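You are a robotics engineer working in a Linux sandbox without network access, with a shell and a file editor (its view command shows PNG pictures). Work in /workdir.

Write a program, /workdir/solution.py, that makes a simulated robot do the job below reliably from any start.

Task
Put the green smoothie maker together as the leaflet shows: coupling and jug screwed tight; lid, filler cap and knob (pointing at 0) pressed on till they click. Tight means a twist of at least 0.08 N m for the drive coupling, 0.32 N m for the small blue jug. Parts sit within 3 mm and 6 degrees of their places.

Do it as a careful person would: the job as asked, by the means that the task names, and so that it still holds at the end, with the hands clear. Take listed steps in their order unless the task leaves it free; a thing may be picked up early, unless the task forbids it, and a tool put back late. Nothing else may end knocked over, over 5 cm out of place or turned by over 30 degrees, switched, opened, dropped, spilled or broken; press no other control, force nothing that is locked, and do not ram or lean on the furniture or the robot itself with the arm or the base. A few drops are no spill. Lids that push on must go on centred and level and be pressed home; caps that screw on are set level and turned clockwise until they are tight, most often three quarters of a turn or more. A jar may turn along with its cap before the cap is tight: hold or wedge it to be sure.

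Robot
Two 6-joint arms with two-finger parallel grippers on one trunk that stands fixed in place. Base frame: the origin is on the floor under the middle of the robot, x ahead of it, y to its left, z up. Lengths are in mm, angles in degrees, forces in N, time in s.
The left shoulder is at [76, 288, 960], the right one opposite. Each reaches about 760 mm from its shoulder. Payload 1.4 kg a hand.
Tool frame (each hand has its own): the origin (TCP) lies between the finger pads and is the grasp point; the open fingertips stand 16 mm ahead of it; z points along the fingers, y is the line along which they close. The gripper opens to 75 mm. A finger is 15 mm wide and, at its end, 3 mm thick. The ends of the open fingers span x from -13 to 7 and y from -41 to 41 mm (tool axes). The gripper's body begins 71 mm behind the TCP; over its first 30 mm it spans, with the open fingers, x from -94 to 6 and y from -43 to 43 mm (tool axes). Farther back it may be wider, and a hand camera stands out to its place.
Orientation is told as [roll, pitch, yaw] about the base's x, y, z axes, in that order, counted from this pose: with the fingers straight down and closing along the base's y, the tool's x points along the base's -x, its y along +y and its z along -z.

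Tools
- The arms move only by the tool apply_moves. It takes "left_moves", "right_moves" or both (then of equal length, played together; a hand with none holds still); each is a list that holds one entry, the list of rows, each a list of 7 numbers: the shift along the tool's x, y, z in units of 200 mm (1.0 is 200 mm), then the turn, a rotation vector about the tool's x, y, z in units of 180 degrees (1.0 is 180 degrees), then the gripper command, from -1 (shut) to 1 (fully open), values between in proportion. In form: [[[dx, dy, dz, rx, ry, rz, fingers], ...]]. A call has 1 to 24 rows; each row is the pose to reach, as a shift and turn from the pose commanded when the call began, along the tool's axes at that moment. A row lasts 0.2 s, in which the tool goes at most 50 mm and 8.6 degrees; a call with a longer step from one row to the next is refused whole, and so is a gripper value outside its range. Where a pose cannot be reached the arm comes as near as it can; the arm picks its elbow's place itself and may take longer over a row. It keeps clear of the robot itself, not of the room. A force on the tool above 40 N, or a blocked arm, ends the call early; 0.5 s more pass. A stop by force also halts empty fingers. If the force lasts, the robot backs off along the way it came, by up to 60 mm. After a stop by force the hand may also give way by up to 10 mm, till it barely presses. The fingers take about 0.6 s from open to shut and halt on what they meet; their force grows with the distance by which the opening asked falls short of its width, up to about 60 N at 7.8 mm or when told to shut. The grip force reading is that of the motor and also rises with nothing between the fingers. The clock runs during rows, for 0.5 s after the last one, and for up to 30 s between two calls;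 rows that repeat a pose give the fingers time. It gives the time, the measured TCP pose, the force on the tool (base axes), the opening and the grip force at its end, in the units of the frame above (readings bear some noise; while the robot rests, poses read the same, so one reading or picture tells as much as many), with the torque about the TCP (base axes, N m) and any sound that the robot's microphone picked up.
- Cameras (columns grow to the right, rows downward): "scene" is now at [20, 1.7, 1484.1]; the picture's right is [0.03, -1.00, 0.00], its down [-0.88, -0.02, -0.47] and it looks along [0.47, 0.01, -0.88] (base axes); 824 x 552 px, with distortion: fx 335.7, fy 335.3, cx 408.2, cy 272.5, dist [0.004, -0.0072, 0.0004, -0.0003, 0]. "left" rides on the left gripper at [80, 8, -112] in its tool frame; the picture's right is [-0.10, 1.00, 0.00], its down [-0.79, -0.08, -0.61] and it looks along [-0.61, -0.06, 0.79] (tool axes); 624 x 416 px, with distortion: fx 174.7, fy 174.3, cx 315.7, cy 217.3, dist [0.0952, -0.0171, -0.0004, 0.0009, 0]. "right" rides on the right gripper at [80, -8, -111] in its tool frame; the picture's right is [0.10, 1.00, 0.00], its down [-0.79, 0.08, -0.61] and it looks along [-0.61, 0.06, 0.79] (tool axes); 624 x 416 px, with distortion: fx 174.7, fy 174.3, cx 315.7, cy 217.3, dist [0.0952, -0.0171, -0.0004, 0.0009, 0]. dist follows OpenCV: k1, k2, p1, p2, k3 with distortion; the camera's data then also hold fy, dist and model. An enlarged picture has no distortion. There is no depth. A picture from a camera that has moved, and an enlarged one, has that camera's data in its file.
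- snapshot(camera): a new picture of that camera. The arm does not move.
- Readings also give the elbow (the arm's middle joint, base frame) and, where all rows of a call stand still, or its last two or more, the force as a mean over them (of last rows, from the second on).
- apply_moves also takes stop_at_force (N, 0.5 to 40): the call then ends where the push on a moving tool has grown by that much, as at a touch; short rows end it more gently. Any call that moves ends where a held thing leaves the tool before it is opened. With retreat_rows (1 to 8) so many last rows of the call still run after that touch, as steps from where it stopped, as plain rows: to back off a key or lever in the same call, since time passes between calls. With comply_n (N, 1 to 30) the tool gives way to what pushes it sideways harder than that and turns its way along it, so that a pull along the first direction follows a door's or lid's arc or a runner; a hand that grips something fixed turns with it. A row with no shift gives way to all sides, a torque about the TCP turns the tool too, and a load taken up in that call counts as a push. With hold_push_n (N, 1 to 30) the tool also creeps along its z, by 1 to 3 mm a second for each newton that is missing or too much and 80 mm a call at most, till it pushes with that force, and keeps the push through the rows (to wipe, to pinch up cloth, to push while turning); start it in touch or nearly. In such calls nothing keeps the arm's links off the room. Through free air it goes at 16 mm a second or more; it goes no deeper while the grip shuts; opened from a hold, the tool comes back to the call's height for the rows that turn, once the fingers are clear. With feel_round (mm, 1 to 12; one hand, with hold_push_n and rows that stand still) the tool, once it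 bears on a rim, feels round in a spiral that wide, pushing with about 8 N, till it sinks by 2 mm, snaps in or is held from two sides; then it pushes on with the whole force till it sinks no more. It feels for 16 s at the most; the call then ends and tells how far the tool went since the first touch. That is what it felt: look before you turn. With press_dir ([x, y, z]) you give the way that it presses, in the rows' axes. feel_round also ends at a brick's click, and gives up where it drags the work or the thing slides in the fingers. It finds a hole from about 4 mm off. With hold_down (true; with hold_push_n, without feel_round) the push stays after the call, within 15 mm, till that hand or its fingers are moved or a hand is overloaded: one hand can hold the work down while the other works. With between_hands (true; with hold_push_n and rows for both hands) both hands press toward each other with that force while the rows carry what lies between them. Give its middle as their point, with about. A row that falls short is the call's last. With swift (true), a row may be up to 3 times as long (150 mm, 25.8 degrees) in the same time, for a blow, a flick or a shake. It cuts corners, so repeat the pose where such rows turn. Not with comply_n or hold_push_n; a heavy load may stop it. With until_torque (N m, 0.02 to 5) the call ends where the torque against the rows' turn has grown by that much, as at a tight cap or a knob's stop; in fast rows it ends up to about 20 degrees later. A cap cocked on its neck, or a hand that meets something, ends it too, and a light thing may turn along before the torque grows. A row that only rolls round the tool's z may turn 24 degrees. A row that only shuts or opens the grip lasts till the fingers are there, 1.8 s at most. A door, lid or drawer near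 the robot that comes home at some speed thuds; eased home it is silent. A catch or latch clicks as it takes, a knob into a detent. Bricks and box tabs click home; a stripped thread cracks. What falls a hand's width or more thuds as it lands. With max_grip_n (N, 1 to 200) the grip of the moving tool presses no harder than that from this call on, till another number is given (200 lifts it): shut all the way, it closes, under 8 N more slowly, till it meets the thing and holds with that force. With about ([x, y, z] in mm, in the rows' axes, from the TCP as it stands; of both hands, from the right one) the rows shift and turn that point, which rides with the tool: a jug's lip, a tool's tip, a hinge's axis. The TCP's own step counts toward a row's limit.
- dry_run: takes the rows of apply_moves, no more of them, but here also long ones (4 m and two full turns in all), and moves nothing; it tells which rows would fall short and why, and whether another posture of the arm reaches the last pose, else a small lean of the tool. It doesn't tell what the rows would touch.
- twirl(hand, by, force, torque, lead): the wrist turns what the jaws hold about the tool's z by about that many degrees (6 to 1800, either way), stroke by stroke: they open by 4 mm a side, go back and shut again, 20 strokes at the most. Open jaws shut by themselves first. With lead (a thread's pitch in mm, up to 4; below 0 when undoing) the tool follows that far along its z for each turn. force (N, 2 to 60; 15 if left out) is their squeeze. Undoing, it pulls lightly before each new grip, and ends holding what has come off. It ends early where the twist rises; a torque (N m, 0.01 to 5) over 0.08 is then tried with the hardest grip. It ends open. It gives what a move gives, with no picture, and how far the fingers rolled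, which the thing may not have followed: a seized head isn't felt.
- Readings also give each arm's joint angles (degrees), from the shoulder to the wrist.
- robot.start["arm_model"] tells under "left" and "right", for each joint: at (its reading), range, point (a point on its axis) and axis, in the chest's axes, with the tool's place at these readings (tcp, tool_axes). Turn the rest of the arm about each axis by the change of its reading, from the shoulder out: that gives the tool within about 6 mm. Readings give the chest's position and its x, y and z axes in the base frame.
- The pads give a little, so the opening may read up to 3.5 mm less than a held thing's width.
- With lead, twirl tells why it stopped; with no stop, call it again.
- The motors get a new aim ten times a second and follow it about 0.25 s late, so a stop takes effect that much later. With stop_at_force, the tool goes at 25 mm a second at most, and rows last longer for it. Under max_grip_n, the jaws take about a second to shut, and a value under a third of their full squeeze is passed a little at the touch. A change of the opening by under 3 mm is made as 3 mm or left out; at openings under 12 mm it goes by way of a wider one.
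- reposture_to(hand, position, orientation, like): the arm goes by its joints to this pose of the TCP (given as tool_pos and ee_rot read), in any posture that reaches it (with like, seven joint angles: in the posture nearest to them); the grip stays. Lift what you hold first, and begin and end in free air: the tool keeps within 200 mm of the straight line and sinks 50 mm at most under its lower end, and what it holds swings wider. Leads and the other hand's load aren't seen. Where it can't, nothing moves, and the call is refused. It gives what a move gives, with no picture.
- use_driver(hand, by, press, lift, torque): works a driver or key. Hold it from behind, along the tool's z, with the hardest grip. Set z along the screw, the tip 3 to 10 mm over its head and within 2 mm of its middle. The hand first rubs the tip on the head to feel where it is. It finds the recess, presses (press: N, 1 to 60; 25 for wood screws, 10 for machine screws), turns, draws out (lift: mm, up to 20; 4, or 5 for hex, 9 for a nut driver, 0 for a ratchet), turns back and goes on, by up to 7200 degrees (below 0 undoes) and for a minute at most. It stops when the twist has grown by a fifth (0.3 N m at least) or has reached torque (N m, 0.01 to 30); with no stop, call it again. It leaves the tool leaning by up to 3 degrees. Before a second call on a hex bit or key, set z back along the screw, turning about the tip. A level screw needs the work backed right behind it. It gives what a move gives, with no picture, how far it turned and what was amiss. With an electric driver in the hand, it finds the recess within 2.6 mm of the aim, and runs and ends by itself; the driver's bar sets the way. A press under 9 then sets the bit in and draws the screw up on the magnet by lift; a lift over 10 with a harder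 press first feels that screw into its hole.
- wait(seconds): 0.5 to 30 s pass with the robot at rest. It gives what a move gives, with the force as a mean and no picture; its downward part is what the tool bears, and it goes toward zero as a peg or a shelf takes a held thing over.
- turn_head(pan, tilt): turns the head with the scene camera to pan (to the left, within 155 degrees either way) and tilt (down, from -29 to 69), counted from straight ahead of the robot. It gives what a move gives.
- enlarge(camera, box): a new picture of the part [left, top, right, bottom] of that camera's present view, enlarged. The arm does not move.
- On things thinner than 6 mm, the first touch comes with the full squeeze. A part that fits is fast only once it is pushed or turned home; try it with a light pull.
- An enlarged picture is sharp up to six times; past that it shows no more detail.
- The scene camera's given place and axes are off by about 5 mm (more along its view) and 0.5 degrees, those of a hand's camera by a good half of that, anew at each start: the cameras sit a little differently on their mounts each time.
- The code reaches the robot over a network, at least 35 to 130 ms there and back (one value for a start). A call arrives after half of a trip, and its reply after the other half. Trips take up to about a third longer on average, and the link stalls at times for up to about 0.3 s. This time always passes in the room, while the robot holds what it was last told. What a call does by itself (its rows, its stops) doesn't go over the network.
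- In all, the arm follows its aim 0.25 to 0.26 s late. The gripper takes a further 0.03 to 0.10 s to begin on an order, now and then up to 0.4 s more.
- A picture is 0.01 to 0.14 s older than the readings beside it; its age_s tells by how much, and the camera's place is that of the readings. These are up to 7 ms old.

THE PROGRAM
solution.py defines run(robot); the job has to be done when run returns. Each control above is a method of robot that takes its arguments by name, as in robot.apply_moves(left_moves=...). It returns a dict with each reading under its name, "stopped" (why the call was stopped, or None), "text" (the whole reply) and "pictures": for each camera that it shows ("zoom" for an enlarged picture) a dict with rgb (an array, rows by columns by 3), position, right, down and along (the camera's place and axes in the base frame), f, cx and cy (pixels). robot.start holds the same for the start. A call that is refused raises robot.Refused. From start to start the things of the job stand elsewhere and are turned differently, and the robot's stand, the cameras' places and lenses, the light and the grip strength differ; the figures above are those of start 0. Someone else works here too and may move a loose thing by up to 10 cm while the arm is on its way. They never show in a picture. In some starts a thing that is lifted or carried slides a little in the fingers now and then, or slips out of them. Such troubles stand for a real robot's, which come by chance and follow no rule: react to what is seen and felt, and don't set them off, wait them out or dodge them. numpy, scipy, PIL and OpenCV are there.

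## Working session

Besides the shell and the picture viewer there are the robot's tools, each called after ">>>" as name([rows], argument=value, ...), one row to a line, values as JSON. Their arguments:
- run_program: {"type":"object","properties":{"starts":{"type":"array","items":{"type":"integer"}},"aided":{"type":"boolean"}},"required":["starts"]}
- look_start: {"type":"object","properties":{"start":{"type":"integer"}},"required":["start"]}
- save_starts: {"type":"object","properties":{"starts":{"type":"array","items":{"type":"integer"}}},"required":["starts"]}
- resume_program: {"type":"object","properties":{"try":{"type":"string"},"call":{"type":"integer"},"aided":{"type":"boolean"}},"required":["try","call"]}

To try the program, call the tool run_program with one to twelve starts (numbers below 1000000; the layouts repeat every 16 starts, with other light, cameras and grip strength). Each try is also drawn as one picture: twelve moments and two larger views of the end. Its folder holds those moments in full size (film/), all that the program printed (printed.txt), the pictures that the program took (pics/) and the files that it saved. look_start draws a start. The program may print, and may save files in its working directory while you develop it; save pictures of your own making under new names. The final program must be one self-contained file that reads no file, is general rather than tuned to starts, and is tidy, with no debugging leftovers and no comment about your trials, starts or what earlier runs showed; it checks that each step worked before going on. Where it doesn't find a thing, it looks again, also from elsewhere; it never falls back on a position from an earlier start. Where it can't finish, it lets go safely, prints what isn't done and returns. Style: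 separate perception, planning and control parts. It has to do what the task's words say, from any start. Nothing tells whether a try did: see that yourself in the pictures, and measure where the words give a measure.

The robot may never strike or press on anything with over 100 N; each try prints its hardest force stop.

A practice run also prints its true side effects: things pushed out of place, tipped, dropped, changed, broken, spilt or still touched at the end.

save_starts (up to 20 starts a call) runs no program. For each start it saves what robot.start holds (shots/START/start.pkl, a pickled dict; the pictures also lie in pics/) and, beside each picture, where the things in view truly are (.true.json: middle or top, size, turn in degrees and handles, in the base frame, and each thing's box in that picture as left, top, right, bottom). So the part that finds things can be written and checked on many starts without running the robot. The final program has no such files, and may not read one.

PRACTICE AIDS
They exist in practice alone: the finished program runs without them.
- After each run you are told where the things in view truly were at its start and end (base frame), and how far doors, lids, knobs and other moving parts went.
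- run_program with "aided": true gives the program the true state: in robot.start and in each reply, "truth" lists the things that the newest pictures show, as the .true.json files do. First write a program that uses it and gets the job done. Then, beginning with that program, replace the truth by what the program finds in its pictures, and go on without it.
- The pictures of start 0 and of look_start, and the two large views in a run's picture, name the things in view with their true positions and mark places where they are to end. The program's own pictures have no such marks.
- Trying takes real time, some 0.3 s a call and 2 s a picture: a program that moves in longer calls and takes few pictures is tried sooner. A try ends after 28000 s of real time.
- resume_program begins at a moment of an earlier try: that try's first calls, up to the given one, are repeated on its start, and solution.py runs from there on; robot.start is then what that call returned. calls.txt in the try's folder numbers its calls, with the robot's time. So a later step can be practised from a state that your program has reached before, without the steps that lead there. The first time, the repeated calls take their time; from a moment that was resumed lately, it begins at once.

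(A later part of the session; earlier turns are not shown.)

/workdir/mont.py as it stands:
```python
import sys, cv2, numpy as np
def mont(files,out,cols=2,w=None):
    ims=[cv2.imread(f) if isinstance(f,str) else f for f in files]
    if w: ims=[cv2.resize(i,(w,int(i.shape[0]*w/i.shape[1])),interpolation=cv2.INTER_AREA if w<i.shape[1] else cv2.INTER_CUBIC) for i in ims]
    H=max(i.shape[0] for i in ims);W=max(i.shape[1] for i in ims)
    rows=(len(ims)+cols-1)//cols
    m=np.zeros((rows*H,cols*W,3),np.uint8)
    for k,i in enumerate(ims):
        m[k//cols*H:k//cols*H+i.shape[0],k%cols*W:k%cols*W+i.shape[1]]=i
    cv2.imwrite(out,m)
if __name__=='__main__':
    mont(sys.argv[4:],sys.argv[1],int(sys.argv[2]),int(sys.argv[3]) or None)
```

```bash
cd /workdir; cat src/g_plan.py src/h_control.py
```

```text
# =============================================================================
# Planning: clearance, grasps and routes
# =============================================================================

# What each thing fills: tubes (inner radius, outer radius, bottom, top) and boxes (low corner, high corner).
BULK = {
    "base": ([(0, 63, 0, 55), (0, 57, 55, 82), (0, 50, 82, COLLAR_FLOOR), (COLLAR_IN, COLLAR_OUT, 90, COLLAR_TOP)],
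             [((40, -43, 0), (134.5, 43, 34.5))]),
    "knob": ([(0, 16, 0, 18)], []),
    "coupling": ([(0, 15, 0, 12)], []),
    "foot": ([(0, 35, 0, FOOT_FLOOR), (31, 35, 0, 32)], [((-45, -7, 0), (45, 7, 10))]),
    "ring": ([(23, 30, 0, 4)], []),
    "jug": ([(0, 44, 0, 35), (42, 50, 35, 95), (49, 53, 95, 125), (52, 55, 125, 150)], [((48, -7, 46), (99, 7, 138))]),
    "lid": ([(0, 58, 0, 15), (18, 26, 0, 30)], []),
    "cap": ([(0, 22, 0, 28)], []),
    "mounting plate": ([], [((-70, -405, 875), (157, 405, 900))]),
    "table": ([], [((-2000, -2000, 0), (2000, 2000, TRAY))]),
}


def top_of(name):
    return max(tube[3] for tube in BULK[name][0])


def clearance(spheres, things):
    """The least gap between spheres (..., n, 4) and the named things at their poses."""
    points, least = spheres[..., :3], np.inf
    for name, pose in things.items():
        local = pose.inv @ points
        flat = np.stack([np.hypot(local[..., 0], local[..., 1]), local[..., 2]], axis=-1)
        tubes, boxes = BULK[name]
        spans = [(flat, (r0 or -r1, z0), (r1, z1)) for r0, r1, z0, z1 in tubes] + [(local, *box) for box in boxes]
        for where, low, high in spans:
            outside = np.maximum(np.subtract(low, where), where - high)
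            gap = np.linalg.norm(np.maximum(outside, 0), axis=-1) + np.minimum(outside.max(axis=-1), 0)
            least = np.minimum(least, (gap - spheres[..., 3]).min(axis=-1))
    return least


def hand_spheres(opening, side, tip_allowance=0.0):
    """Spheres (x, y, z, radius) that cover the hand, in the tool's frame."""
    spheres = []
    for back in (0, 7, 15, 24, 35, 48, 63, 80):
        radius = -tip_allowance * max(0, 1 - back / 30)
        for x in np.linspace(-7 - 0.9 * back, 7, 2 + back // 14):
            for y in (opening / 2, opening / 2 + min(3 + 0.36 * back, 26)):
                spheres += [(x, y, 16 - back, radius), (x, -y, 16 - back, radius)]
    spheres += [(x, y, -88, 19) for x in (-78, -44, -10) for y in (-32, 0, 32)]
    spheres += [(-44, 0, z, 38) for z in (-125, -165, -205)]
    return np.array(spheres + [(84, 8 * side, -117, 24), (45, 0, -130, 16)], float)


def part_spheres(name, held):
    """Points on the outside of a held part, in the tool's frame."""
    tubes, boxes = BULK[name]
    points = [r * heading(a) + z * UP for _, r, *ends in tubes for z in ends for a in range(0, 360, 30)]
    points += [corner for box in boxes for edge in box_edges(*box) for corner in edge]
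    return np.hstack([held @ np.array(points), np.zeros((len(points), 1))])


def placed(spheres, poses):
    return np.array([np.hstack([pose @ spheres[:, :3], spheres[:, 3:]]) for pose in poses])


class Grip:
    """How a part is taken, with the fingertips at that height: across its middle, or by its wall.

    The wall has that radius. Beyond the easy lean the camera gets too low to see the part well.
    """

    def __init__(self, opening, height, weight=0.0, wall=0.0, force=200, easy_lean=25):
        self.opening, self.height, self.weight = opening, height, weight
        self.wall, self.force, self.easy_lean = wall, force, easy_lean

    def awkwardness(self, lean):
        return max(0, lean - self.easy_lean) ** 2 / 400

    def pose(self, part, yaw, lean, side=0, tip=0.0):
        """The tool's pose at a part, which may be tipped with its far side down."""
        axes, middle, across = tool_axes(yaw, lean), part @ (self.height * UP), side * self.wall * heading(yaw + 90)
        toe = axes @ [7 if lean >= 0 else -7, 0, 16]
        pose = Pose(middle + across - (axes @ [1, 0, 9]) * [1, 1, 0] - toe[2] * UP, axes)
        return pose.turned(side * tip * heading(yaw), part.p - across) if tip else pose


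GRIPS = {
    "base": Grip(32, COLLAR_FLOOR + 1, wall=40.4),
    "knob": Grip(48, 3),
    "coupling": Grip(46, 1.5, force=30),
    "foot": Grip(24, 22, weight=1.0, wall=33),
    "ring": Grip(24, 0.5, wall=26.25, force=15),
    "jug": Grip(24, 131, weight=2.0, wall=54, easy_lean=45),
    "lid": Grip(72, 17.5, weight=0.6),
    "cap": Grip(62, 10.5),
}
TORQUES = {"coupling": 0.15, "jug": 0.45}
YAWS = np.arange(-180, 180, 5)
LEANS = np.arange(-30, 75, 5)


class Planner:
    """Chooses grasps and routes for one arm."""

    def __init__(self, linkage, calibration, side):
        self.linkage, self.calibration, self.side = linkage, calibration, side

    def margin(self, pose):
        """How far the joints stay from their limits at a pose; below zero it is out of reach."""
        joints = self.linkage.inverse(pose) - self.calibration.offsets
        return min(np.min(joints - JOINT_LOW), np.min(JOINT_HIGH - joints))

    def within_reach(self, pose):
        joints = self.linkage.inverse(pose, JOINT_LOW[2] + 3) - self.calibration.offsets
        return np.clip(joints, JOINT_LOW + 3, JOINT_HIGH - 3) + self.calibration.offsets

    def merits(self, name, part, lean, side, things, rise=35.0, tip=0.0):
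        """How good each of YAWS is for holding the part at that pose; below zero it will not do."""
        poses = [GRIPS[name].pose(part, yaw, lean, side, tip) for yaw in YAWS]
        reach = np.array([min(self.margin(pose) - 5, self.margin(pose.raised(rise)) - 1) for pose in poses])
        merit = np.minimum(reach / 15, 1)
        near = np.flatnonzero(reach > 0)
        if len(near):
            spheres = placed(hand_spheres(GRIPS[name].opening, self.side, 9), [poses[i] for i in near])
            room = (clearance(spheres, things) - 3) / 8
            merit[near] = np.minimum(merit[near], room) * 0.6 + 0.4 * merit[near] * (room > 0)
        straight = np.cos(np.radians(YAWS - bearing(part.p - self.linkage.root)))
        return np.where(merit > 0, merit + 0.1 * (1 + straight) + 0.15 * np.cos(np.radians(2 * lean - 30)), -1.0)

    def table(self, name, part, things, leans=LEANS, **options):
        sides = (-1, 1) if GRIPS[name].wall else (0,)
        return {(lean, side): self.merits(name, part, lean, side, things, **options) for lean in leans for side in sides}

    def route(self, start, end, spheres, things):
        """Poses from start to end by way of the joints, raised as far as it takes to stay clear."""
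        wanted = min(18.0, *clearance(placed(spheres, [start, end]), things)) - 1
        best, best_room = None, -np.inf
        for level in np.arange(min(start.p[2], end.p[2]), 1130, 25):
            stations = [self.linkage.inverse(start)]
            stations += [self.within_reach(pose.raised(level - pose.p[2])) for pose in (start, end) if level > pose.p[2]]
            stations.append(self.linkage.inverse(end))
            path = [self.linkage.forward(joints) for a, b in zip(stations, stations[1:])
                    for joints in np.linspace(a, b, int(np.abs(b - a).max() / 4) + 2)[1:]]
            room = clearance(placed(spheres, path), things).min()
            if room > best_room + 0.5:
                best, best_room = path, room
            if room >= wanted:
                break
        return best

    def vantage(self, point, swing, lean, back, up, things):
        """A pose within easy reach from which the hand's camera sees a point below the fingers."""
        yaw = bearing(point - self.linkage.root) + swing
        for extra in range(0, 50, 5):
            for rise in (0, 40, 80):
                pose = Pose(point + (up + rise) * UP - (back + extra) * heading(yaw), tool_axes(yaw, lean + extra))
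                if self.margin(pose) > 10 and clearance(placed(hand_spheres(75, self.side), [pose]), things)[0] > 25:
                    return pose
        return None

    def transfer(self, name, scene, cost):
        """The grasp (yaw, lean, side) that suits both a part's place and its seat, and the part's turn on the seat.

        cost gives, for turns on the seat, how unwelcome they are.
        """
        part, seat = scene.things[name], scene.seat(name)
        picks = self.table(name, part, scene.around())
        puts = self.table(name, seat, scene.around(name), rise=25, tip=SEATS[name].tip)
        turns = wrap(part.yaw - seat.yaw + YAWS[None, :] - YAWS[:, None])
        best = (-np.inf,)
        for key, pick in picks.items():
            pick, put = pick[:, None], puts[key][None, :]
            score = np.minimum(pick, put) + 0.1 * (pick + put) - cost(turns) - 10 * ((pick < 0) | (put < 0)) - GRIPS[name].awkwardness(key[0])
            if name in TORQUES:
                score = score + free_turn(puts[key], -1) / 100
            i, j = np.unravel_index(score.argmax(), score.shape)
            best = max(best, (score[i, j], (YAWS[i], *key), turns[i, j]))
        log('plan', name, best)  # dev
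        if best[0] < -4:
            raise Trouble(f"the {name} and its seat are not both within reach")
        return best[1:]

    def stroke(self, name, scene, angle):
        """The grasp from which a seated part can be turned farthest toward that angle, and how far that is."""
        part = scene.things[name]
        starts = self.table(name, part, scene.around(), LEANS[::2], rise=20)
        ways = self.table(name, part, scene.around(name), LEANS[::2], rise=10)
        best = (-np.inf,)
        for key, start in starts.items():
            turn = np.minimum(free_turn(ways[key], int(np.sign(angle)) or 1), abs(angle))
            end = ways[key][(np.arange(len(YAWS)) + (np.sign(angle) * turn / 5).astype(int)) % len(YAWS)]
            score = np.where(start > 0, turn + 25 * (start + end) - 100 * GRIPS[name].awkwardness(key[0]), -np.inf)
            best = max(best, (score.max(), (YAWS[score.argmax()], *key), np.sign(angle) * turn[score.argmax()]))
        log('stroke plan', name, best)  # dev
        if not np.isfinite(best[0]):
            raise Trouble(f"the {name} is out of reach")
        return best[1:]

    def free_way(self, name, scene, grasp, angle):
        """How far toward that angle the hand can turn a seated part that it holds at that yaw, lean and side."""
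        yaw, lean, side = grasp
        merits = self.merits(name, scene.seat(name), lean, side, scene.around(name), rise=10)
        free = free_turn(merits, int(np.sign(angle)) or 1)[np.argmin(np.abs(wrap(YAWS - yaw)))]
        return np.sign(angle) * min(free, abs(angle))


def free_turn(merits, way):
    """For each of YAWS, by how many degrees the hand can go on turning that way."""
    free = [np.roll(merits, -way * k) > 0.2 for k in range(1, 25)]
    return 5 * np.cumprod(free, axis=0).sum(axis=0)


# =============================================================================
# Control
# =============================================================================


def tool_reading(reply, name):
    roll, pitch, yaw = reply[name + "_ee_rot"]
    return Pose(reply[name + "_tool_pos"], rot_z(yaw) @ rot([0, pitch, 0]) @ rot([roll, 0, 0]) @ TOOL_DOWN)


def between(start, end, step, turn):
    """Poses along the straight way from start (left out) to end."""
    distance, angle = start.gap(end)
    count = max(1, int(np.ceil(max(distance / step, angle / turn) - 1e-6)))
    return [start.toward(end, k / count) for k in range(1, count + 1)]


def pushing(pose, point, force, twist=0.0):
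    """The load about the TCP that pushes down through a point and twists clockwise."""
    return np.concatenate([-force * UP, np.cross(point - pose.p, -force * UP) / 1000 - twist * UP])


def zoom_box(picture, local, radii):
    """The 3:2 box of a camera's plain picture that shows spheres given in the camera's frame."""
    height, width = picture["rgb"].shape[:2]
    depth = np.maximum(local[:, 2:], 20.0)
    flat = np.clip(local[:, :2] / depth, -1.8, 1.8)
    square = np.sum(flat ** 2, axis=1, keepdims=True)
    k1, k2 = picture["dist"][:2]
    pixels = flat * (1 + k1 * square + k2 * square ** 2) * picture["f"] + [picture["cx"], picture["cy"]]
    spans = np.reshape(radii, (-1, 1)) * picture["f"] * np.sqrt(1 + square) / depth
    low, high = np.maximum((pixels - spans).min(axis=0), 0), np.minimum((pixels + spans).max(axis=0), [width, height])
    half = np.clip(np.max((high - low) / [3, 2]), height / 12, height / 2 - 1) * np.array([1.5, 1])
    middle = np.clip((low + high) / 2, half, [width, height] - half)
    return [int(v) for v in (*(middle - half), *(middle + half))]


class Arm:
    """Moves one hand to true poses, through soft joints that have friction, and looks with its camera."""

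    STIFFNESS = np.array([80.0, 80.0, 80.0, 10.0, 10.0, 10.0])
    SAG = np.array([0.0, 0.0, -0.25, 0.2, 0.0, 0.0])
    FRICTION = np.array([0.22, 0.72, 0.55, 0.3, 0.3, 0.3])
    PLAY = np.array([0.16, 0.0, 0.0, 0.0, 0.0, 0.0])

    def __init__(self, robot, name):
        self.robot, self.name = robot, name
        self.side = 1 if name == "left" else -1
        self.linkage = Linkage(self.side)
        self.snaps, self.ways, self.burden = 0, None, (np.zeros(3), 0.0)
        self.read(robot.start)
        self.command, self.opening, self.load = self.reading, self.width, np.zeros(6)
        self.lens = robot.start["pictures"][name]
        self.mount = self.reading.inv @ camera_pose(self.lens)
        self.calibration = Calibration(self.linkage, self.mount)
        self.planner = Planner(self.linkage, self.calibration, self.side)

    def read(self, reply):
        self.reading = tool_reading(reply, self.name)
        self.width = reply[self.name + "_grip_width"]
        self.force, self.torque = np.array(reply[self.name + "_wrist_force"]), np.array(reply[self.name + "_torque"])
        self.stopped = reply.get("stopped") or ""
        self.snaps += any(word in line for line in reply["text"].lower().splitlines() if "heard" in line
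                          for word in ("snap", "click"))

    @property
    def lag(self):
        """How far each joint's aim lies beyond its reading."""
        return self.linkage.inverse(self.command) - self.linkage.inverse(self.reading)

    @property
    def joints(self):
        """The joint readings, less the play that the motors have taken up."""
        return self.linkage.inverse(self.reading) - self.PLAY * np.clip(self.lag / 0.2, -1, 1)

    @property
    def pose(self):
        return self.calibration.tool(self.joints)

    def look(self, points, radii):
        """An enlarged picture of what lies within the radii of the points, taken at rest."""
        for _ in range(3):
            local = self.calibration.camera(self.joints).inv @ np.atleast_2d(points)
            picture = self.robot.enlarge(camera=self.name, box=zoom_box(self.lens, local, radii))["pictures"]["zoom"]
            before, self.reading = self.reading, camera_pose(picture) @ self.mount.inv
            if before.gap(self.reading)[0] < 1.2:
                break
            self.send([self.command])
        view = View(picture, self.calibration.camera(self.joints))
        view.joints = self.joints
        return view

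    def send(self, commands, **options):
        """Runs commanded poses as rows; tells whether all of them ran."""
        rows = []
        for command in commands:
            rows += between(rows[-1] if rows else self.command, command, 49.0, 8.4)
        for first in range(0, len(rows), 24):
            steps = [self.command.inv @ row for row in rows[first:first + 24]]
            grip = float(np.clip(self.opening / 37.5 - 1, -1, 1))
            moves = [[[*map(float, step.p / 200), *map(float, rot_vector(step.R) / 180), grip] for step in steps]]
            self.read(self.robot.apply_moves(**{self.name + "_moves": moves}, **options))
            if self.stopped:
                self.command, self.load = self.reading, np.zeros(6)
                return False
            self.command = rows[first + len(steps) - 1]
        return True

    def strain(self, joints, load):
        """How far the joints' aims must lead for the hand to exert a force (N) and a torque about the TCP (N m)."""
        jacobian = self.linkage.jacobian(joints, self.linkage.forward(joints).p)
        return np.degrees(jacobian.T @ (load * [1e-3, 1e-3, 1e-3, 1, 1, 1]) / self.STIFFNESS)

    def carrying(self, pose):
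        """The load that bears the burden: a weight at a point in the hand."""
        return pushing(pose, pose @ self.burden[0], -self.burden[1])

    def aims(self, poses, load, insist):
        """Commands that lead each joint by its friction and its share of the load, to pass through the poses."""
        joints = self.joints
        band = self.FRICTION + self.PLAY
        lead = self.linkage.inverse(self.command) - joints - self.SAG - self.strain(joints, self.load)
        lead = np.clip(lead, *np.outer([-1, 1], band * (3 if insist else 1)))
        commands = []
        for count, pose in enumerate(poses, 1):
            target = self.linkage.inverse(pose, JOINT_LOW[2] - 3 + self.calibration.offsets[2]) - self.calibration.offsets
            way, travel = np.sign(target - joints), np.abs(target - joints)
            lead += np.minimum(travel / (0.2 * band), 1) ** 2 * way * np.maximum(band - way * lead, 0)
            share = self.load + (load - self.load) * min(1, count / min(len(poses), 6))
            commands.append(self.linkage.forward(target + lead + self.SAG + self.strain(target, share)))
            joints = target
        return commands

    def move(self, *poses, step=35.0, turn=6.5, load=None, insist=False, **options):
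        """Moves along straight ways through the poses, exerting a load; tells whether it got through."""
        load = (np.zeros(6) if load is None else np.array(load, float)) + self.carrying(poses[-1])
        path = [self.pose]
        for pose in poses:
            path += between(path[-1], pose, step, turn)
        path += path[-1:] * (int(np.linalg.norm(load - self.load) / 4) + 2 - len(path))
        commands = self.aims(path[1:], load, insist)
        self.load, self.ways = load, None
        return self.send(commands, **options)

    def settle(self, pose):
        """Creeps until the TCP is at the pose's place."""
        for _ in range(4):
            off = pose.p - self.pose.p
            if np.linalg.norm(off) < 1.2:
                break
            self.creep(self.pose.p, [[*0.9 * off, 0]])
        self.relax()

    def relax(self):
        """Takes the joints' aims back to where they bear the burden and nothing else."""
        self.load, self.ways = self.carrying(self.pose), None
        self.send([self.linkage.forward(self.joints + self.SAG + self.strain(self.joints, self.load))])

    def creep(self, point, steps, push=0.0):
        """Shifts a point in the hand by small steps (x, y, z, turn) and leans on what it meets with push N.

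        Only the wrist and the shoulder move; the swing and the elbow stay put in their friction.
        """
        joints, aim = self.joints, self.linkage.inverse(self.command)
        if self.ways is None:
            rest = joints + self.SAG + self.strain(joints, self.load)
            self.ways = np.clip((aim - rest) / self.FRICTION, -1, 1) * [0, 1, 0, 1, 1, 1]
            aim = rest + self.ways * self.FRICTION
        load = pushing(self.pose, point, push) + self.carrying(self.pose)
        aim += self.strain(joints, load - self.load)
        jacobian = np.radians(self.linkage.jacobian(joints + self.calibration.offsets, point)[[0, 1, 2, 5]])
        jacobian[3] = np.degrees(jacobian[3])
        commands, ways = [], self.ways
        for step in np.array(steps, float):
            change = np.zeros(6)
            change[1] = np.linalg.solve(jacobian[:, [1, 3, 4, 5]], step)[0]
            change[1] *= change[1] * step[2] < 0
            change[3:] = np.linalg.solve(jacobian[[0, 1, 3], 3:], (step - jacobian @ change)[[0, 1, 3]])
            turned = np.where(np.abs(change) > 0.04, np.sign(change), ways)
            aim = aim + change + (turned - ways) * self.FRICTION
            commands.append(self.linkage.forward(aim))
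            ways = turned
        self.load = load
        self.ways = ways if self.send(commands) else None

    def set_opening(self, opening, **options):
        self.opening = opening
        self.send([self.command], **options)
        return self.width
```

```bash
cd /workdir; cat src/i_job.py; cat harness.py exp4.py which.py
```

```text
# =============================================================================
# Control: what a hand does with the things
# =============================================================================


class Hand:
    """Takes, carries, sets in, turns and presses parts with one arm, checking by its camera."""

    VANTAGES = ((0, 35, 70, 95), (0, 15, 120, 110), (40, 30, 40, 75), (-40, 30, 40, 75), (0, 55, 0, 80))

    def __init__(self, robot, name, scene):
        self.arm, self.scene = Arm(robot, name), scene
        self.planner = self.arm.planner
        self.mount_known = False
        self.part = self.home = self.grasp = None

    def inspect(self, name, *spheres, **options):
        return self.scene.inspect(self.arm, name, *spheres, **options)

    def move(self, *poses, **options):
        if not self.arm.move(*poses, **options):
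            if "left the tool" in self.arm.stopped:
                self.drop_record()
            raise Trouble(self.arm.stopped.split(";")[0])

    def drop_record(self):
        self.scene.held.pop(self.part, None)
        self.part = None
        self.unburden()

    def unburden(self):
        self.arm.burden = (np.zeros(3), 0.0)

    @property
    def part_pose(self):
        return self.arm.pose @ self.scene.held[self.part]

    def travel(self, pose):
        spheres = hand_spheres(max(self.arm.opening, self.arm.width), self.arm.side)
        if self.part:
            spheres = np.vstack([spheres, part_spheres(self.part, self.scene.held[self.part])])
        self.move(*self.planner.route(self.arm.pose, pose, spheres, self.scene.around()), pose)

    def park(self):
        pose = Pose([230, 430 * self.arm.side, 1000], tool_axes(0, 0))
        if self.arm.pose.gap(pose)[0] > 30:
            self.travel(pose)

    def calibrate(self, vantages=VANTAGES, slack=2.5):
        """Looks at the fingers and, from several sides, at the base to learn where the hand truly is."""
        calibration = self.arm.calibration
        calibration.add_landmark(self.scene.things["base"], slack)
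        self.arm.opening, misses = 75, 0
        for vantage in vantages:
            pose = self.planner.vantage(self.scene.things["base"] @ (COLLAR_TOP * UP), *vantage, self.scene.around())
            if pose is None:
                continue
            self.travel(pose)
            if not self.mount_known:
                self.mount_known = calibration.fit_mount(self.arm.look(self.arm.pose.p, 48), self.arm.width)
            view, fit = self.scene.sight(self.arm, "base", reach=40 if len(calibration.sightings) < 2 else 16, tilt=5)
            if fit.quality > 0.75:
                calibration.note(view, fit)
                self.scene.update("base", calibration.landmark())
            misses += fit.quality <= 0.75
            if misses > 1:
                raise Trouble("the base is not where it was")

    # ---- taking and letting go ----

    def grip(self, name, grasp):
        """Brings the open fingers round a thing and shuts them."""
        grip, seated = GRIPS[name], name in self.scene.mounted and name != "base"
        above = top_of(name) - grip.height + 6
        self.arm.opening = grip.opening
        pose = grip.pose(self.scene.things[name], *grasp).raised(above)
        self.travel(pose.raised(4) if seated else pose.raised(8) @ Pose((0, 0, -18)))
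        if not seated:
            self.move(grip.pose(self.inspect(name, reach=25, tilt=2), *grasp).raised(above))
        pose = grip.pose(self.inspect(name), *grasp)
        self.move(pose.raised(3), step=7)
        self.arm.settle(pose)
        log('reach', name, self.arm.pose.p - pose.p)  # dev
        self.arm.set_opening(0, max_grip_n=grip.force)
        self.part, self.grasp, self.home = name, grasp, self.scene.things[name]
        self.scene.held[name] = self.arm.pose.inv @ self.home
        self.home = self.inspect(name, tilt=3)
        self.scene.update(name, self.home)

    def take(self, name, grasp):
        self.grip(name, grasp)
        self.arm.burden = (self.scene.held[name] @ (top_of(name) / 2 * UP), GRIPS[name].weight)
        want = self.arm.pose.raised(25)
        self.move(want, step=10)
        log('sag', name, self.arm.pose.p - want.p)  # dev
        self.inspect(name, tilt=3)

    def let_go(self, opening=None):
        """Opens the fingers and draws them up off the part."""
        name, grip, pose = self.part, GRIPS[self.part], self.part_pose
        if name in self.scene.mounted and name != "base":
            pose = upright(self.scene.things[name].p, pose.yaw)
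        self.scene.things[name] = pose
        self.drop_record()
        self.arm.relax()
        self.arm.set_opening(opening or grip.opening)
        self.move(self.arm.pose.raised(top_of(name) - grip.height + 12), step=10)

    def put_back(self):
        """Sets a part that is still in the hand down where it came from."""
        if self.part and self.part not in self.scene.mounted:
            pose = self.home @ self.scene.held[self.part].inv
            self.move(self.arm.pose.raised(20))
            self.travel(pose.raised(20))
            self.move(pose.raised(-2), step=6)
        if self.part:
            self.let_go()

    # ---- setting in ----

    def gauge(self, seat, keyed):
        """How far the held part is from its seat (x, y, z, yaw), by a picture of the host."""
        spec = SEATS[self.part]
        self.inspect(*spec.watch, reach=6)
        seat, part = self.scene.things[spec.host] @ seat, self.part_pose
        report(self, seat, 'gauge')  # dev
        return np.append(part.p - seat.p, wrap(part.yaw - seat.yaw) * keyed)

    def set_in(self, turn):
        """Carries the held part over its seat and steers it in."""
        name, spec = self.part, SEATS[self.part]
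        seat = spec.pose @ upright((0, 0, 0), turn)
        far = unit(self.scene.held[name].inv.p * [-1, -1, 0])
        if spec.tip:
            seat = seat @ Pose().turned(spec.tip * np.cross(UP, far), SHAPES[name].radius * far).shifted(-1.5 * far)
        for rise in (22, 8):
            pose = (self.scene.things[spec.host] @ seat).raised(spec.entry + rise) @ self.scene.held[name].inv
            if self.planner.margin(pose) < -1:
                raise Trouble(f"the seat of the {name} is out of reach")
            if rise == 22:
                self.travel(pose)
                self.inspect(*spec.watch, reach=14)
                self.inspect(name, tilt=3)
            else:
                self.move(pose, step=8)
        if not (self.steer(seat, spec) or self.feel_round(seat, spec)):
            raise Trouble(f"the {name} does not go in")
        if spec.tip:
            down = self.gauge(seat, False)[2] - 3
            self.arm.creep(self.part_pose.p, [[*(self.part_pose.R @ far)[:2] * 1.2, -down / 2, 0]] * 2)
            self.gauge(seat, False)  # dev
        else:
            self.lower()
            self.inspect(name, tilt=3)
            if self.gauge(seat, False)[2] > spec.entry - 3:
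                raise Trouble(f"the {name} does not go down")
        self.scene.things[name] = self.scene.seat(name, turn)
        self.scene.mounted.append(name)
        self.grasp = (bearing(self.arm.pose.R[:, 1]) - 90, *self.grasp[1:])

    def steer(self, seat, spec):
        for _ in range(12):
            off = self.gauge(seat, bool(spec.period))
            high, true = off[2] - spec.entry, np.linalg.norm(off[:2]) < 0.5 and abs(off[3]) < 0.7
            if high < -1.5:
                return True
            down = high + 4 if true and high < 2.5 or high < 0.4 else max(0.0, 0.7 * (high - 1.2))
            self.arm.creep(self.part_pose.p, [[-off[0], -off[1], 0, -off[3]], [0, 0, -down / 2, 0], [0, 0, -down / 2, 0]])
            if down > high:
                break
        self.inspect(self.part, tilt=3)
        return self.gauge(seat, False)[2] - spec.entry < -1.5

    def feel_round(self, seat, spec):
        """Slides the part in a spiral on the host's rim until it sinks."""
        way = [[*(0.8 + a / 600) * heading(a)[:2], 0, 3 * bool(spec.period) * np.sin(np.radians(0.31 * a))]
               for a in np.arange(0, 73) * 36.0]
        steps = np.diff(np.vstack([np.zeros(4), way]), axis=0)
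        for first in range(0, 72, 12):
            self.arm.creep(self.part_pose.p, steps[first:first + 12], 0.7)
            if self.gauge(seat, False)[2] - spec.entry < -1.5:
                return True
        return False

    def bear(self, force):
        """Leans on the held part, through its axis as far as the grip allows."""
        pose = self.arm.pose
        self.move(pose.raised(-1), load=pushing(pose, self.push_point(), force))

    def push_point(self):
        axis = self.part_pose.p
        return axis + (self.arm.pose.p - axis) * (0.5 if GRIPS[self.part].wall else 0.0)

    def lower(self):
        """Lets the held part down until it rests."""
        for _ in range(6):
            before = self.arm.pose.p[2]
            self.arm.creep(self.part_pose.p, [[0, 0, -2, 0]] * 2)
            if before - self.arm.pose.p[2] < 1.5:
                break
        self.unburden()

    def press(self):
        """Presses the held part until it snaps in; tells whether it did."""
        rest, heard = self.arm.pose, self.arm.snaps
        for force in range(8, 50, 4):
            self.bear(force)
            if self.arm.snaps > heard or self.arm.force[2] > 32:
                break
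        self.move(rest)
        return self.arm.snaps > heard

    def twist(self, angle, push=0.0, torque=None):
        """Turns the held part on its seat; tells whether that torque stopped it."""
        start, axis = self.arm.pose, self.part_pose.p
        poses = [start.turned(a * UP, axis) for a in np.linspace(0, angle, min(24, int(abs(angle) / 3) + 1) + 1)[1:]]
        options = {"until_torque": torque} if torque else {}
        if not self.arm.move(*poses, load=pushing(start, self.push_point(), push), **options) and "torque" not in self.arm.stopped:
            raise Trouble(self.arm.stopped.split(";")[0])
        return bool(self.arm.stopped)

    def examine(self, name):
        """A released part's pose as seen from its seat."""
        self.inspect(*SEATS[name].watch, reach=12)
        _, fit = self.scene.sight(self.arm, name, reach=6, tilt=4)
        if fit.quality < self.scene.SURE:
            raise Trouble(f"the {name} is not on its seat")
        self.scene.things[name] = fit.pose
        found = self.scene.seat(name).inv @ fit.pose
        log('examine', name, fp(found))  # dev
        return found

    def pull(self, target):
        """Slides the base over the table by its collar."""
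        base = self.scene.things["base"]
        off_slot = np.abs(wrap(YAWS - base.yaw, 180)) > 27
        table = self.planner.table("base", base, self.scene.around())
        merit, grasp = max((np.max(m * off_slot), (YAWS[np.argmax(m * off_slot)], *key)) for key, m in table.items())
        if merit <= 0:
            raise Trouble("the base is out of reach")
        self.grip("base", grasp)
        way = (target - self.home.p) * [1, 1, 0]
        self.move(self.arm.pose.shifted(way), load=[*9 * unit(way), 0, 0, 0], step=10)
        self.let_go()
        self.inspect("base", reach=25)


# ---- development harness ----
import pickle, time, os, sys, traceback
np.set_printoptions(precision=1, suppress=True, linewidth=200)
KEY = dict(knob='knob', coupling='coupling', ring='ring', foot='foot', base='base', cap='cap', lid='lid', jug='blue')
def true_pose(tr, n):
    t = [t for t in tr if KEY[n] in t['name']]
    if not t: return None
    t = t[0]; p = np.array(t['centre']); p[2] = t['foot_top_z'][0]
    if n == 'base': return upright(p, t['yaw'] - 90) @ Pose([-35.5, 0, 0])
    if n == 'jug': return upright(p, t['yaw'] + 180) @ Pose([-21.5, 0, 0])
    if n == 'knob': return upright(p, t['yaw'] + 180)
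    return upright(p, t['yaw'])
LOG = [None]
def log(*a):
    if LOG[0] is None: LOG[0] = open('log.txt', 'w')
    print(*a, file=LOG[0], flush=True)
def fp(P):
    return 'None' if P is None else '%s yaw %.1f tilt %.1f' % (P.p, P.yaw, P.tilt)
SKIP = ('time', 'left_', 'right_', 'chest', 'head', 'left j', 'right j', 'truth', 'stops so far')
class Logged:
    def __init__(s, robot, n=0):
        s.r = robot; s.start = robot.start; s.Refused = robot.Refused; s.n = n; s.truth = {}; s.note(robot.start); s.t = robot.start['time']
    def note(s, r):
        for t in r.get('truth') or []:
            s.truth[t['name']] = t
    def true(s, n): return true_pose(list(s.truth.values()), n)
    def tinfo(s, n):
        t = [t for t in s.truth.values() if KEY[n] in t['name']]
        return '%s %s tilt %s' % (n, fp(s.true(n))[:-9], t[0]['tilt']) if t else n + ' ?'
    def __getattr__(s, name):
        f = getattr(s.r, name)
        def call(**kw):
            s.n += 1
            r = f(**kw); s.note(r); s.t = r.get('time', s.t)
            if name in ('enlarge', 'snapshot', 'dry_run'): return r
            hands = [h for h in ('left', 'right') if h + '_moves' in kw or kw.get('hand') == h]
            o = {k: (np.round(v, 2).tolist() if isinstance(v, list) else v) for k, v in kw.items() if not k.endswith('_moves')}
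            extra = [l for l in r['text'].split('\n') if l.strip() and not l.startswith(SKIP)]
            log('  #%d t%.1f %s %s' % (s.n, s.t, name[:5], o or ''), *['%s rows %d p%s F%s T%s w%.1f/%.0f' % (h[0], len(kw.get(h + '_moves', [[]])[0]), np.array(r[h + '_tool_pos']), np.array(r[h + '_wrist_force']), r[h + '_torque'], r[h + '_grip_width'], r[h + '_gripper_force']) for h in hands], ' | '.join(extra)[:260])
            return r
        return call
NPIC = [0]
def show(view, items, tag, others=(), flip=True):
    im = ((view.rgb[..., ::-1] / 255.) ** .7 * 255).astype(np.uint8).copy()
    for sh, pose in items:
        p, t = visible_edges(view, sh, pose, others)
        for u in view.project(pose @ p):
            if abs(u).max() < 5000: cv2.circle(im, tuple(np.round(u * 16).astype(int)), 12, (255, 0, 255), -1, cv2.LINE_AA, 4)
    if flip: im = cv2.rotate(im, cv2.ROTATE_180)
    NPIC[0] += 1; cv2.putText(im, '%d %s' % (NPIC[0], tag), (4, 16), 0, .55, (0, 255, 255), 1)
    os.makedirs('dbg', exist_ok=True)
    nm = lambda sh: next((k for k in SHAPES if SHAPES[k] is sh), getattr(sh, 'half', 0) * 2)
    pickle.dump(dict(f=view.f, c=view.centre, png=cv2.imencode('.png', view.rgb)[1], cam=(view.pose.p, view.pose.R), items=[(nm(a), b.p, b.R) for a, b in items], others=[(nm(a), b.p, b.R) for a, b in others]), open('dbg/%03d_%s.pkl' % (NPIC[0], tag.split()[0]), 'wb'))
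    cv2.imwrite('dbg/%03d_%s.jpg' % (NPIC[0], tag.split()[0]), im)

def report(H, seat, tag):
    name = H.part; P = H.part_pose; p = Pose(P.p - seat.p, P.R @ seat.R.T); sp = SEATS[name]; rb = H.arm.robot
    t, h = rb.true(name), rb.true(sp.host)
    log(tag, name, 'est', fp(p), '| true', None if t is None or h is None else t.p - (h @ sp.pose).p, rb.tinfo(name)[-18:], 'lag', H.arm.lag)

def look_truth(rb, S, L, R):
    L.park(); R.park(); rb.turn_head(pan=0, tilt=57); rb.snapshot(camera='scene')
    for n in KEY:
        if (n == 'base' or n not in S.mounted) and rb.true(n): S.update(n, rb.true(n).shifted(np.random.randn(3) * [3, 3, 0]))

def curve(H, name, angle, push, piece):
    rb = H.arm.robot; start, axis = H.arm.pose, H.part_pose.p; a0 = 0; b0 = rb.true('base').yaw
    for a in np.arange(piece, abs(angle) + 1, piece):
        ok = H.arm.move(*[start.turned(-b * UP, axis) for b in np.linspace(a0, a, 5)[1:]], load=pushing(start, H.push_point(), push)); a0 = a
        H.arm.send([H.arm.command] * 3)
        A = H.arm; tz = A.torque[2] + np.cross(A.pose.p - axis, A.force)[2] / 1000
        log('turn %d' % a, 'hand %.1f' % rot_vector(A.pose.R @ start.R.T)[2], 'Tz %.2f %.2f' % (A.torque[2], tz), 'F', A.force, H.part_pose.p - axis, rb.tinfo(name)[-30:], 'base %.0f' % rb.true('base').yaw, 'lag', A.lag)
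        if not ok or abs(wrap(rb.true('base').yaw - b0)) > 8: return True

def run(robot):
    rb = Logged(robot); S = Scene(); L, R = Hand(rb, 'left', S), Hand(rb, 'right', S)
    look_truth(rb, S, L, R)
    which = WHICH[tuple(int(v) for v in [t for t in rb.truth.values() if 'base' in t['name']][0]['centre'][:2])]
    def carry(H, name, cost=lambda t: 0 * t, **o):
        g, turn = H.planner.transfer(name, S, cost); per = SEATS[name].period
        if per and abs(wrap(turn, per)) < 3: turn -= wrap(turn, per)
        H.take(name, g); H.set_in(turn, **o); return turn
    def prepare():
        L.calibrate()
        b = S.things['base'].p
        if b[0] > 525: L.pull(np.array([490, b[1], 0])); L.calibrate(Hand.VANTAGES[2:4], 20)
    def knob():
        carry(L, 'knob', lambda t: (abs(wrap(t - 120)) > 20) * 1.0); L.let_go(); e = L.examine('knob')
        while abs(e.yaw) > 3:
            g, a = L.planner.stroke('knob', S, -e.yaw); L.grip('knob', g); L.twist(a, 1); L.let_go(); e = L.examine('knob')
        L.grip('knob', L.planner.stroke('knob', S, 0)[0]); print('snap', L.press()); L.let_go(); e = L.examine('knob')
        L.grip('knob', L.planner.stroke('knob', S, -30)[0]); curve(L, 'knob', -20, 0, 5); L.let_go(); L.examine('knob')
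    def screw(H, name, push, total):
        if name not in S.mounted: carry(H, name)
        done = 0
        for k in range(14):
            if H.part: a = H.planner.free_way(name, S, H.grasp, -120)
            else: g, a = H.planner.stroke(name, S, -120); H.grip(name, g)
            if done - a < total: stop = H.twist(a, push, TORQUES[name])
            else: stop = curve(H, name, a, push, 10)
            done -= a; H.let_go(); H.examine(name)
            if stop: print(name, 'stop', k, done); break
    def foot():
        carry(L, 'foot', lambda t: 10 * (abs(wrap(t, 180)) > 2.6)); L.let_go(); L.examine('foot')
    def ring():
        carry(L, 'ring'); L.let_go(14); L.examine('ring')
    def pressed(name):
        if name not in S.mounted: carry(R, name)
        print(name, 'snap', R.press()); R.let_go(); R.examine(name)
    steps = dict(knob=[prepare, knob], coupling=[prepare, lambda: screw(L, 'coupling', 2, 640)],
                 foot=[prepare, foot, ring, lambda: (L.park(), R.calibrate(slack=4)), lambda: screw(R, 'jug', 4, 100), lambda: pressed('lid'), lambda: pressed('cap')])[which]
    for step in steps:
        for k in range(2):
            try: step(); break
            except Trouble as e:
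                print('trouble', e); log('TROUBLE', e); L.put_back(); R.put_back(); look_truth(rb, S, L, R)
        else: return

WHICH={(425, -21): 'knob', (609, -7): 'foot', (458, 6): 'knob', (411, -28): 'foot', (499, -116): 'coupling', (481, -99): 'foot', (512, -16): 'foot', (528, -18): 'coupling', (542, 43): 'knob', (582, -69): 'knob', (505, -4): 'foot', (492, -121): 'foot', (524, 15): 'foot', (584, 47): 'foot', (514, 22): 'coupling', (418, -31): 'foot'}
```

View /workdir/start0/pics/000_scene.png

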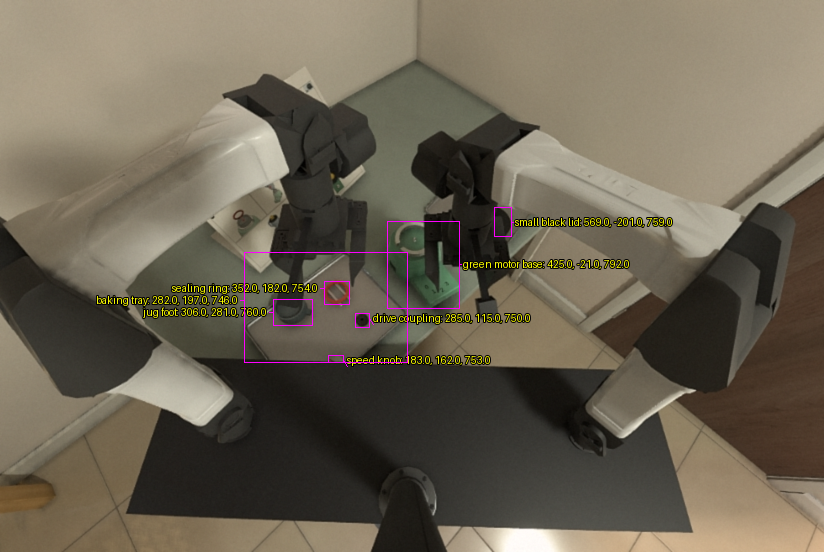

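```bash
cd /workdir; cat dv.py fails.py lg.sh; ls runs; ls runs/018_start10 runs/018_start10/pics | head -40; ls runs/006_start16 runs/006_start16/pics; cat shots/0/pics/*scene*.true.json | head -c 3500
```

```text
import os
for f in ('a_head','b_models','b_parts','c_fit','d_calib','e_survey','f_kin','g_plan','h_control'):
    if os.path.exists(f'/workdir/src/{f}.py'): exec(open(f'/workdir/src/{f}.py').read())
_s=open('/workdir/devvis.py').read().split('\n',1)[1]
exec(_s)
import sys,glob,re,subprocess
run=sys.argv[1]; thr=float(sys.argv[2]) if len(sys.argv)>2 else .62; only=sys.argv[3] if len(sys.argv)>3 else ''; out=[]
for D in sorted(glob.glob(f'runs/{run}_start*')):
    L=[l for l in open(D+'/log.txt') if l.startswith(('look','held'))]; P=sorted(glob.glob(D+'/dbg/*.jpg'))
    for l,p in zip(L,P):
        q=float(re.search(r' q (\S+)',l).group(1))
        if q<thr and re.search(only,l.split()[1]): out.append(p); print(len(out),D.split('_')[1],p.split('/')[-1][:3],re.sub(r'\[ ','[',re.sub(r'\s+',' ',l))[:150])
subprocess.run(['python3','mont.py','/tmp/m.png','4','450']+out[:16])
#!/bin/bash
# lg.sh run pattern [width] : log from first match on
awk "/$2/{f=1} f" runs/$1/log.txt | sed -e 's/np.float64//g; s/np.int64//g; s/array//g; s/  */ /g; s/\[ /[/g; s/apply l rows/L/; s/apply r rows/R/' | cut -c1-${3:-170}
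002_start1
003_start1
004_start1
005_start6
006_start16
006_start18
006_start20
006_start25
006_start3
006_start30
006_start31
006_start45
007_start12
008_start12
009_start6
010_start1
010_start13
010_start9
011_start10
011_start12
011_start7
012_start10
012_start12
012_start7
013_start10
013_start11
013_start12
013_start14
013_start5
013_start7
014_start10
014_start15
015_start10
015_start11
015_start12
015_start13
015_start14
015_start4
015_start5
015_start6
015_start7
015_start8
016_start10
016_start12
016_start15
016_start5
016_start7
016_start8
016_start9
017_start10
017_start14
017_start15
017_start2
017_start3
017_start4
017_start5
018_start10
018_start14
018_start15
018_start3
018_start4
018_start5
runs/018_start10:
calls.txt
dbg
film
film.png
log.txt
pics
printed.txt
solution.py

runs/018_start10/pics:
000_left.json
000_left.png
000_right.json
000_right.png
000_scene.json
000_scene.png
005_scene.json
005_scene.png
008_zoom.json
008_zoom.png
009_zoom.json
009_zoom.png
011_zoom.json
011_zoom.png
014_zoom.json
014_zoom.png
017_zoom.json
017_zoom.png
019_zoom.json
019_zoom.png
022_zoom.json
022_zoom.png
024_zoom.json
024_zoom.png
033_zoom.json
033_zoom.png
039_zoom.json
039_zoom.png
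042_zoom.json
runs/006_start16:
calls.txt
film
film.png
pics
printed.txt
solution.py
truth.pkl

runs/006_start16/pics:
000_left.json
000_left.png
000_right.json
000_right.png
000_scene.json
000_scene.png
004_scene.json
004_scene.png
005_zoom.json
005_zoom.png
006_zoom.json
006_zoom.png
007_zoom.json
007_zoom.png
008_zoom.json
008_zoom.png
009_zoom.json
009_zoom.png
010_zoom.json
010_zoom.png
{"time_s": 0.0, "things": [{"name": "green motor base", "centre": [425.0, -21.0, 792.0], "size": [128.0, 199.0, 104.0], "yaw": -56.0, "tilt": 0, "foot_top_z": [740.0, 844.0], "box": [387, 221, 459, 308]}, {"name": "jug foot", "centre": [306.0, 281.0, 760.0], "size": [90.0, 70.0, 32.0], "yaw": 83.0, "tilt": 0, "foot_top_z": [744.0, 776.0], "box": [273, 299, 312, 325]}, {"name": "sealing ring", "centre": [352.0, 182.0, 754.0], "size": [59.0, 59.0, 4.0], "yaw": -45.0, "tilt": 0, "foot_top_z": [752.0, 756.0], "box": [324, 281, 349, 304]}, {"name": "speed knob", "centre": [183.0, 162.0, 753.0], "size": [32.0, 32.0, 18.0], "yaw": -115.0, "tilt": 0, "foot_top_z": [744.0, 762.0], "box": [328, 355, 343, 362]}, {"name": "drive coupling", "centre": [285.0, 115.0, 750.0], "size": [30.0, 30.0, 12.0], "yaw": -45.0, "tilt": 0, "foot_top_z": [744.0, 756.0], "box": [355, 313, 369, 327]}, {"name": "small blue jug", "centre": [730.0, -208.0, 819.0], "size": [154.0, 111.0, 150.0], "yaw": 144.0, "tilt": 0, "foot_top_z": [744.0, 894.0]}, {"name": "small black lid", "centre": [569.0, -201.0, 759.0], "size": [116.0, 116.0, 30.0], "yaw": -36.0, "tilt": 0, "foot_top_z": [744.0, 774.0], "box": [494, 207, 511, 236]}, {"name": "yellow filler cap", "centre": [685.0, -318.0, 758.0], "size": [44.0, 44.0, 28.0], "yaw": -36.0, "tilt": 0, "foot_top_z": [744.0, 772.0]}, {"name": "baking tray", "centre": [282.0, 197.0,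 746.0], "size": [300.0, 240.0, 12.0], "yaw": -45.0, "tilt": 0, "foot_top_z": [740.0, 752.0], "box": [244, 252, 407, 362]}]}
```

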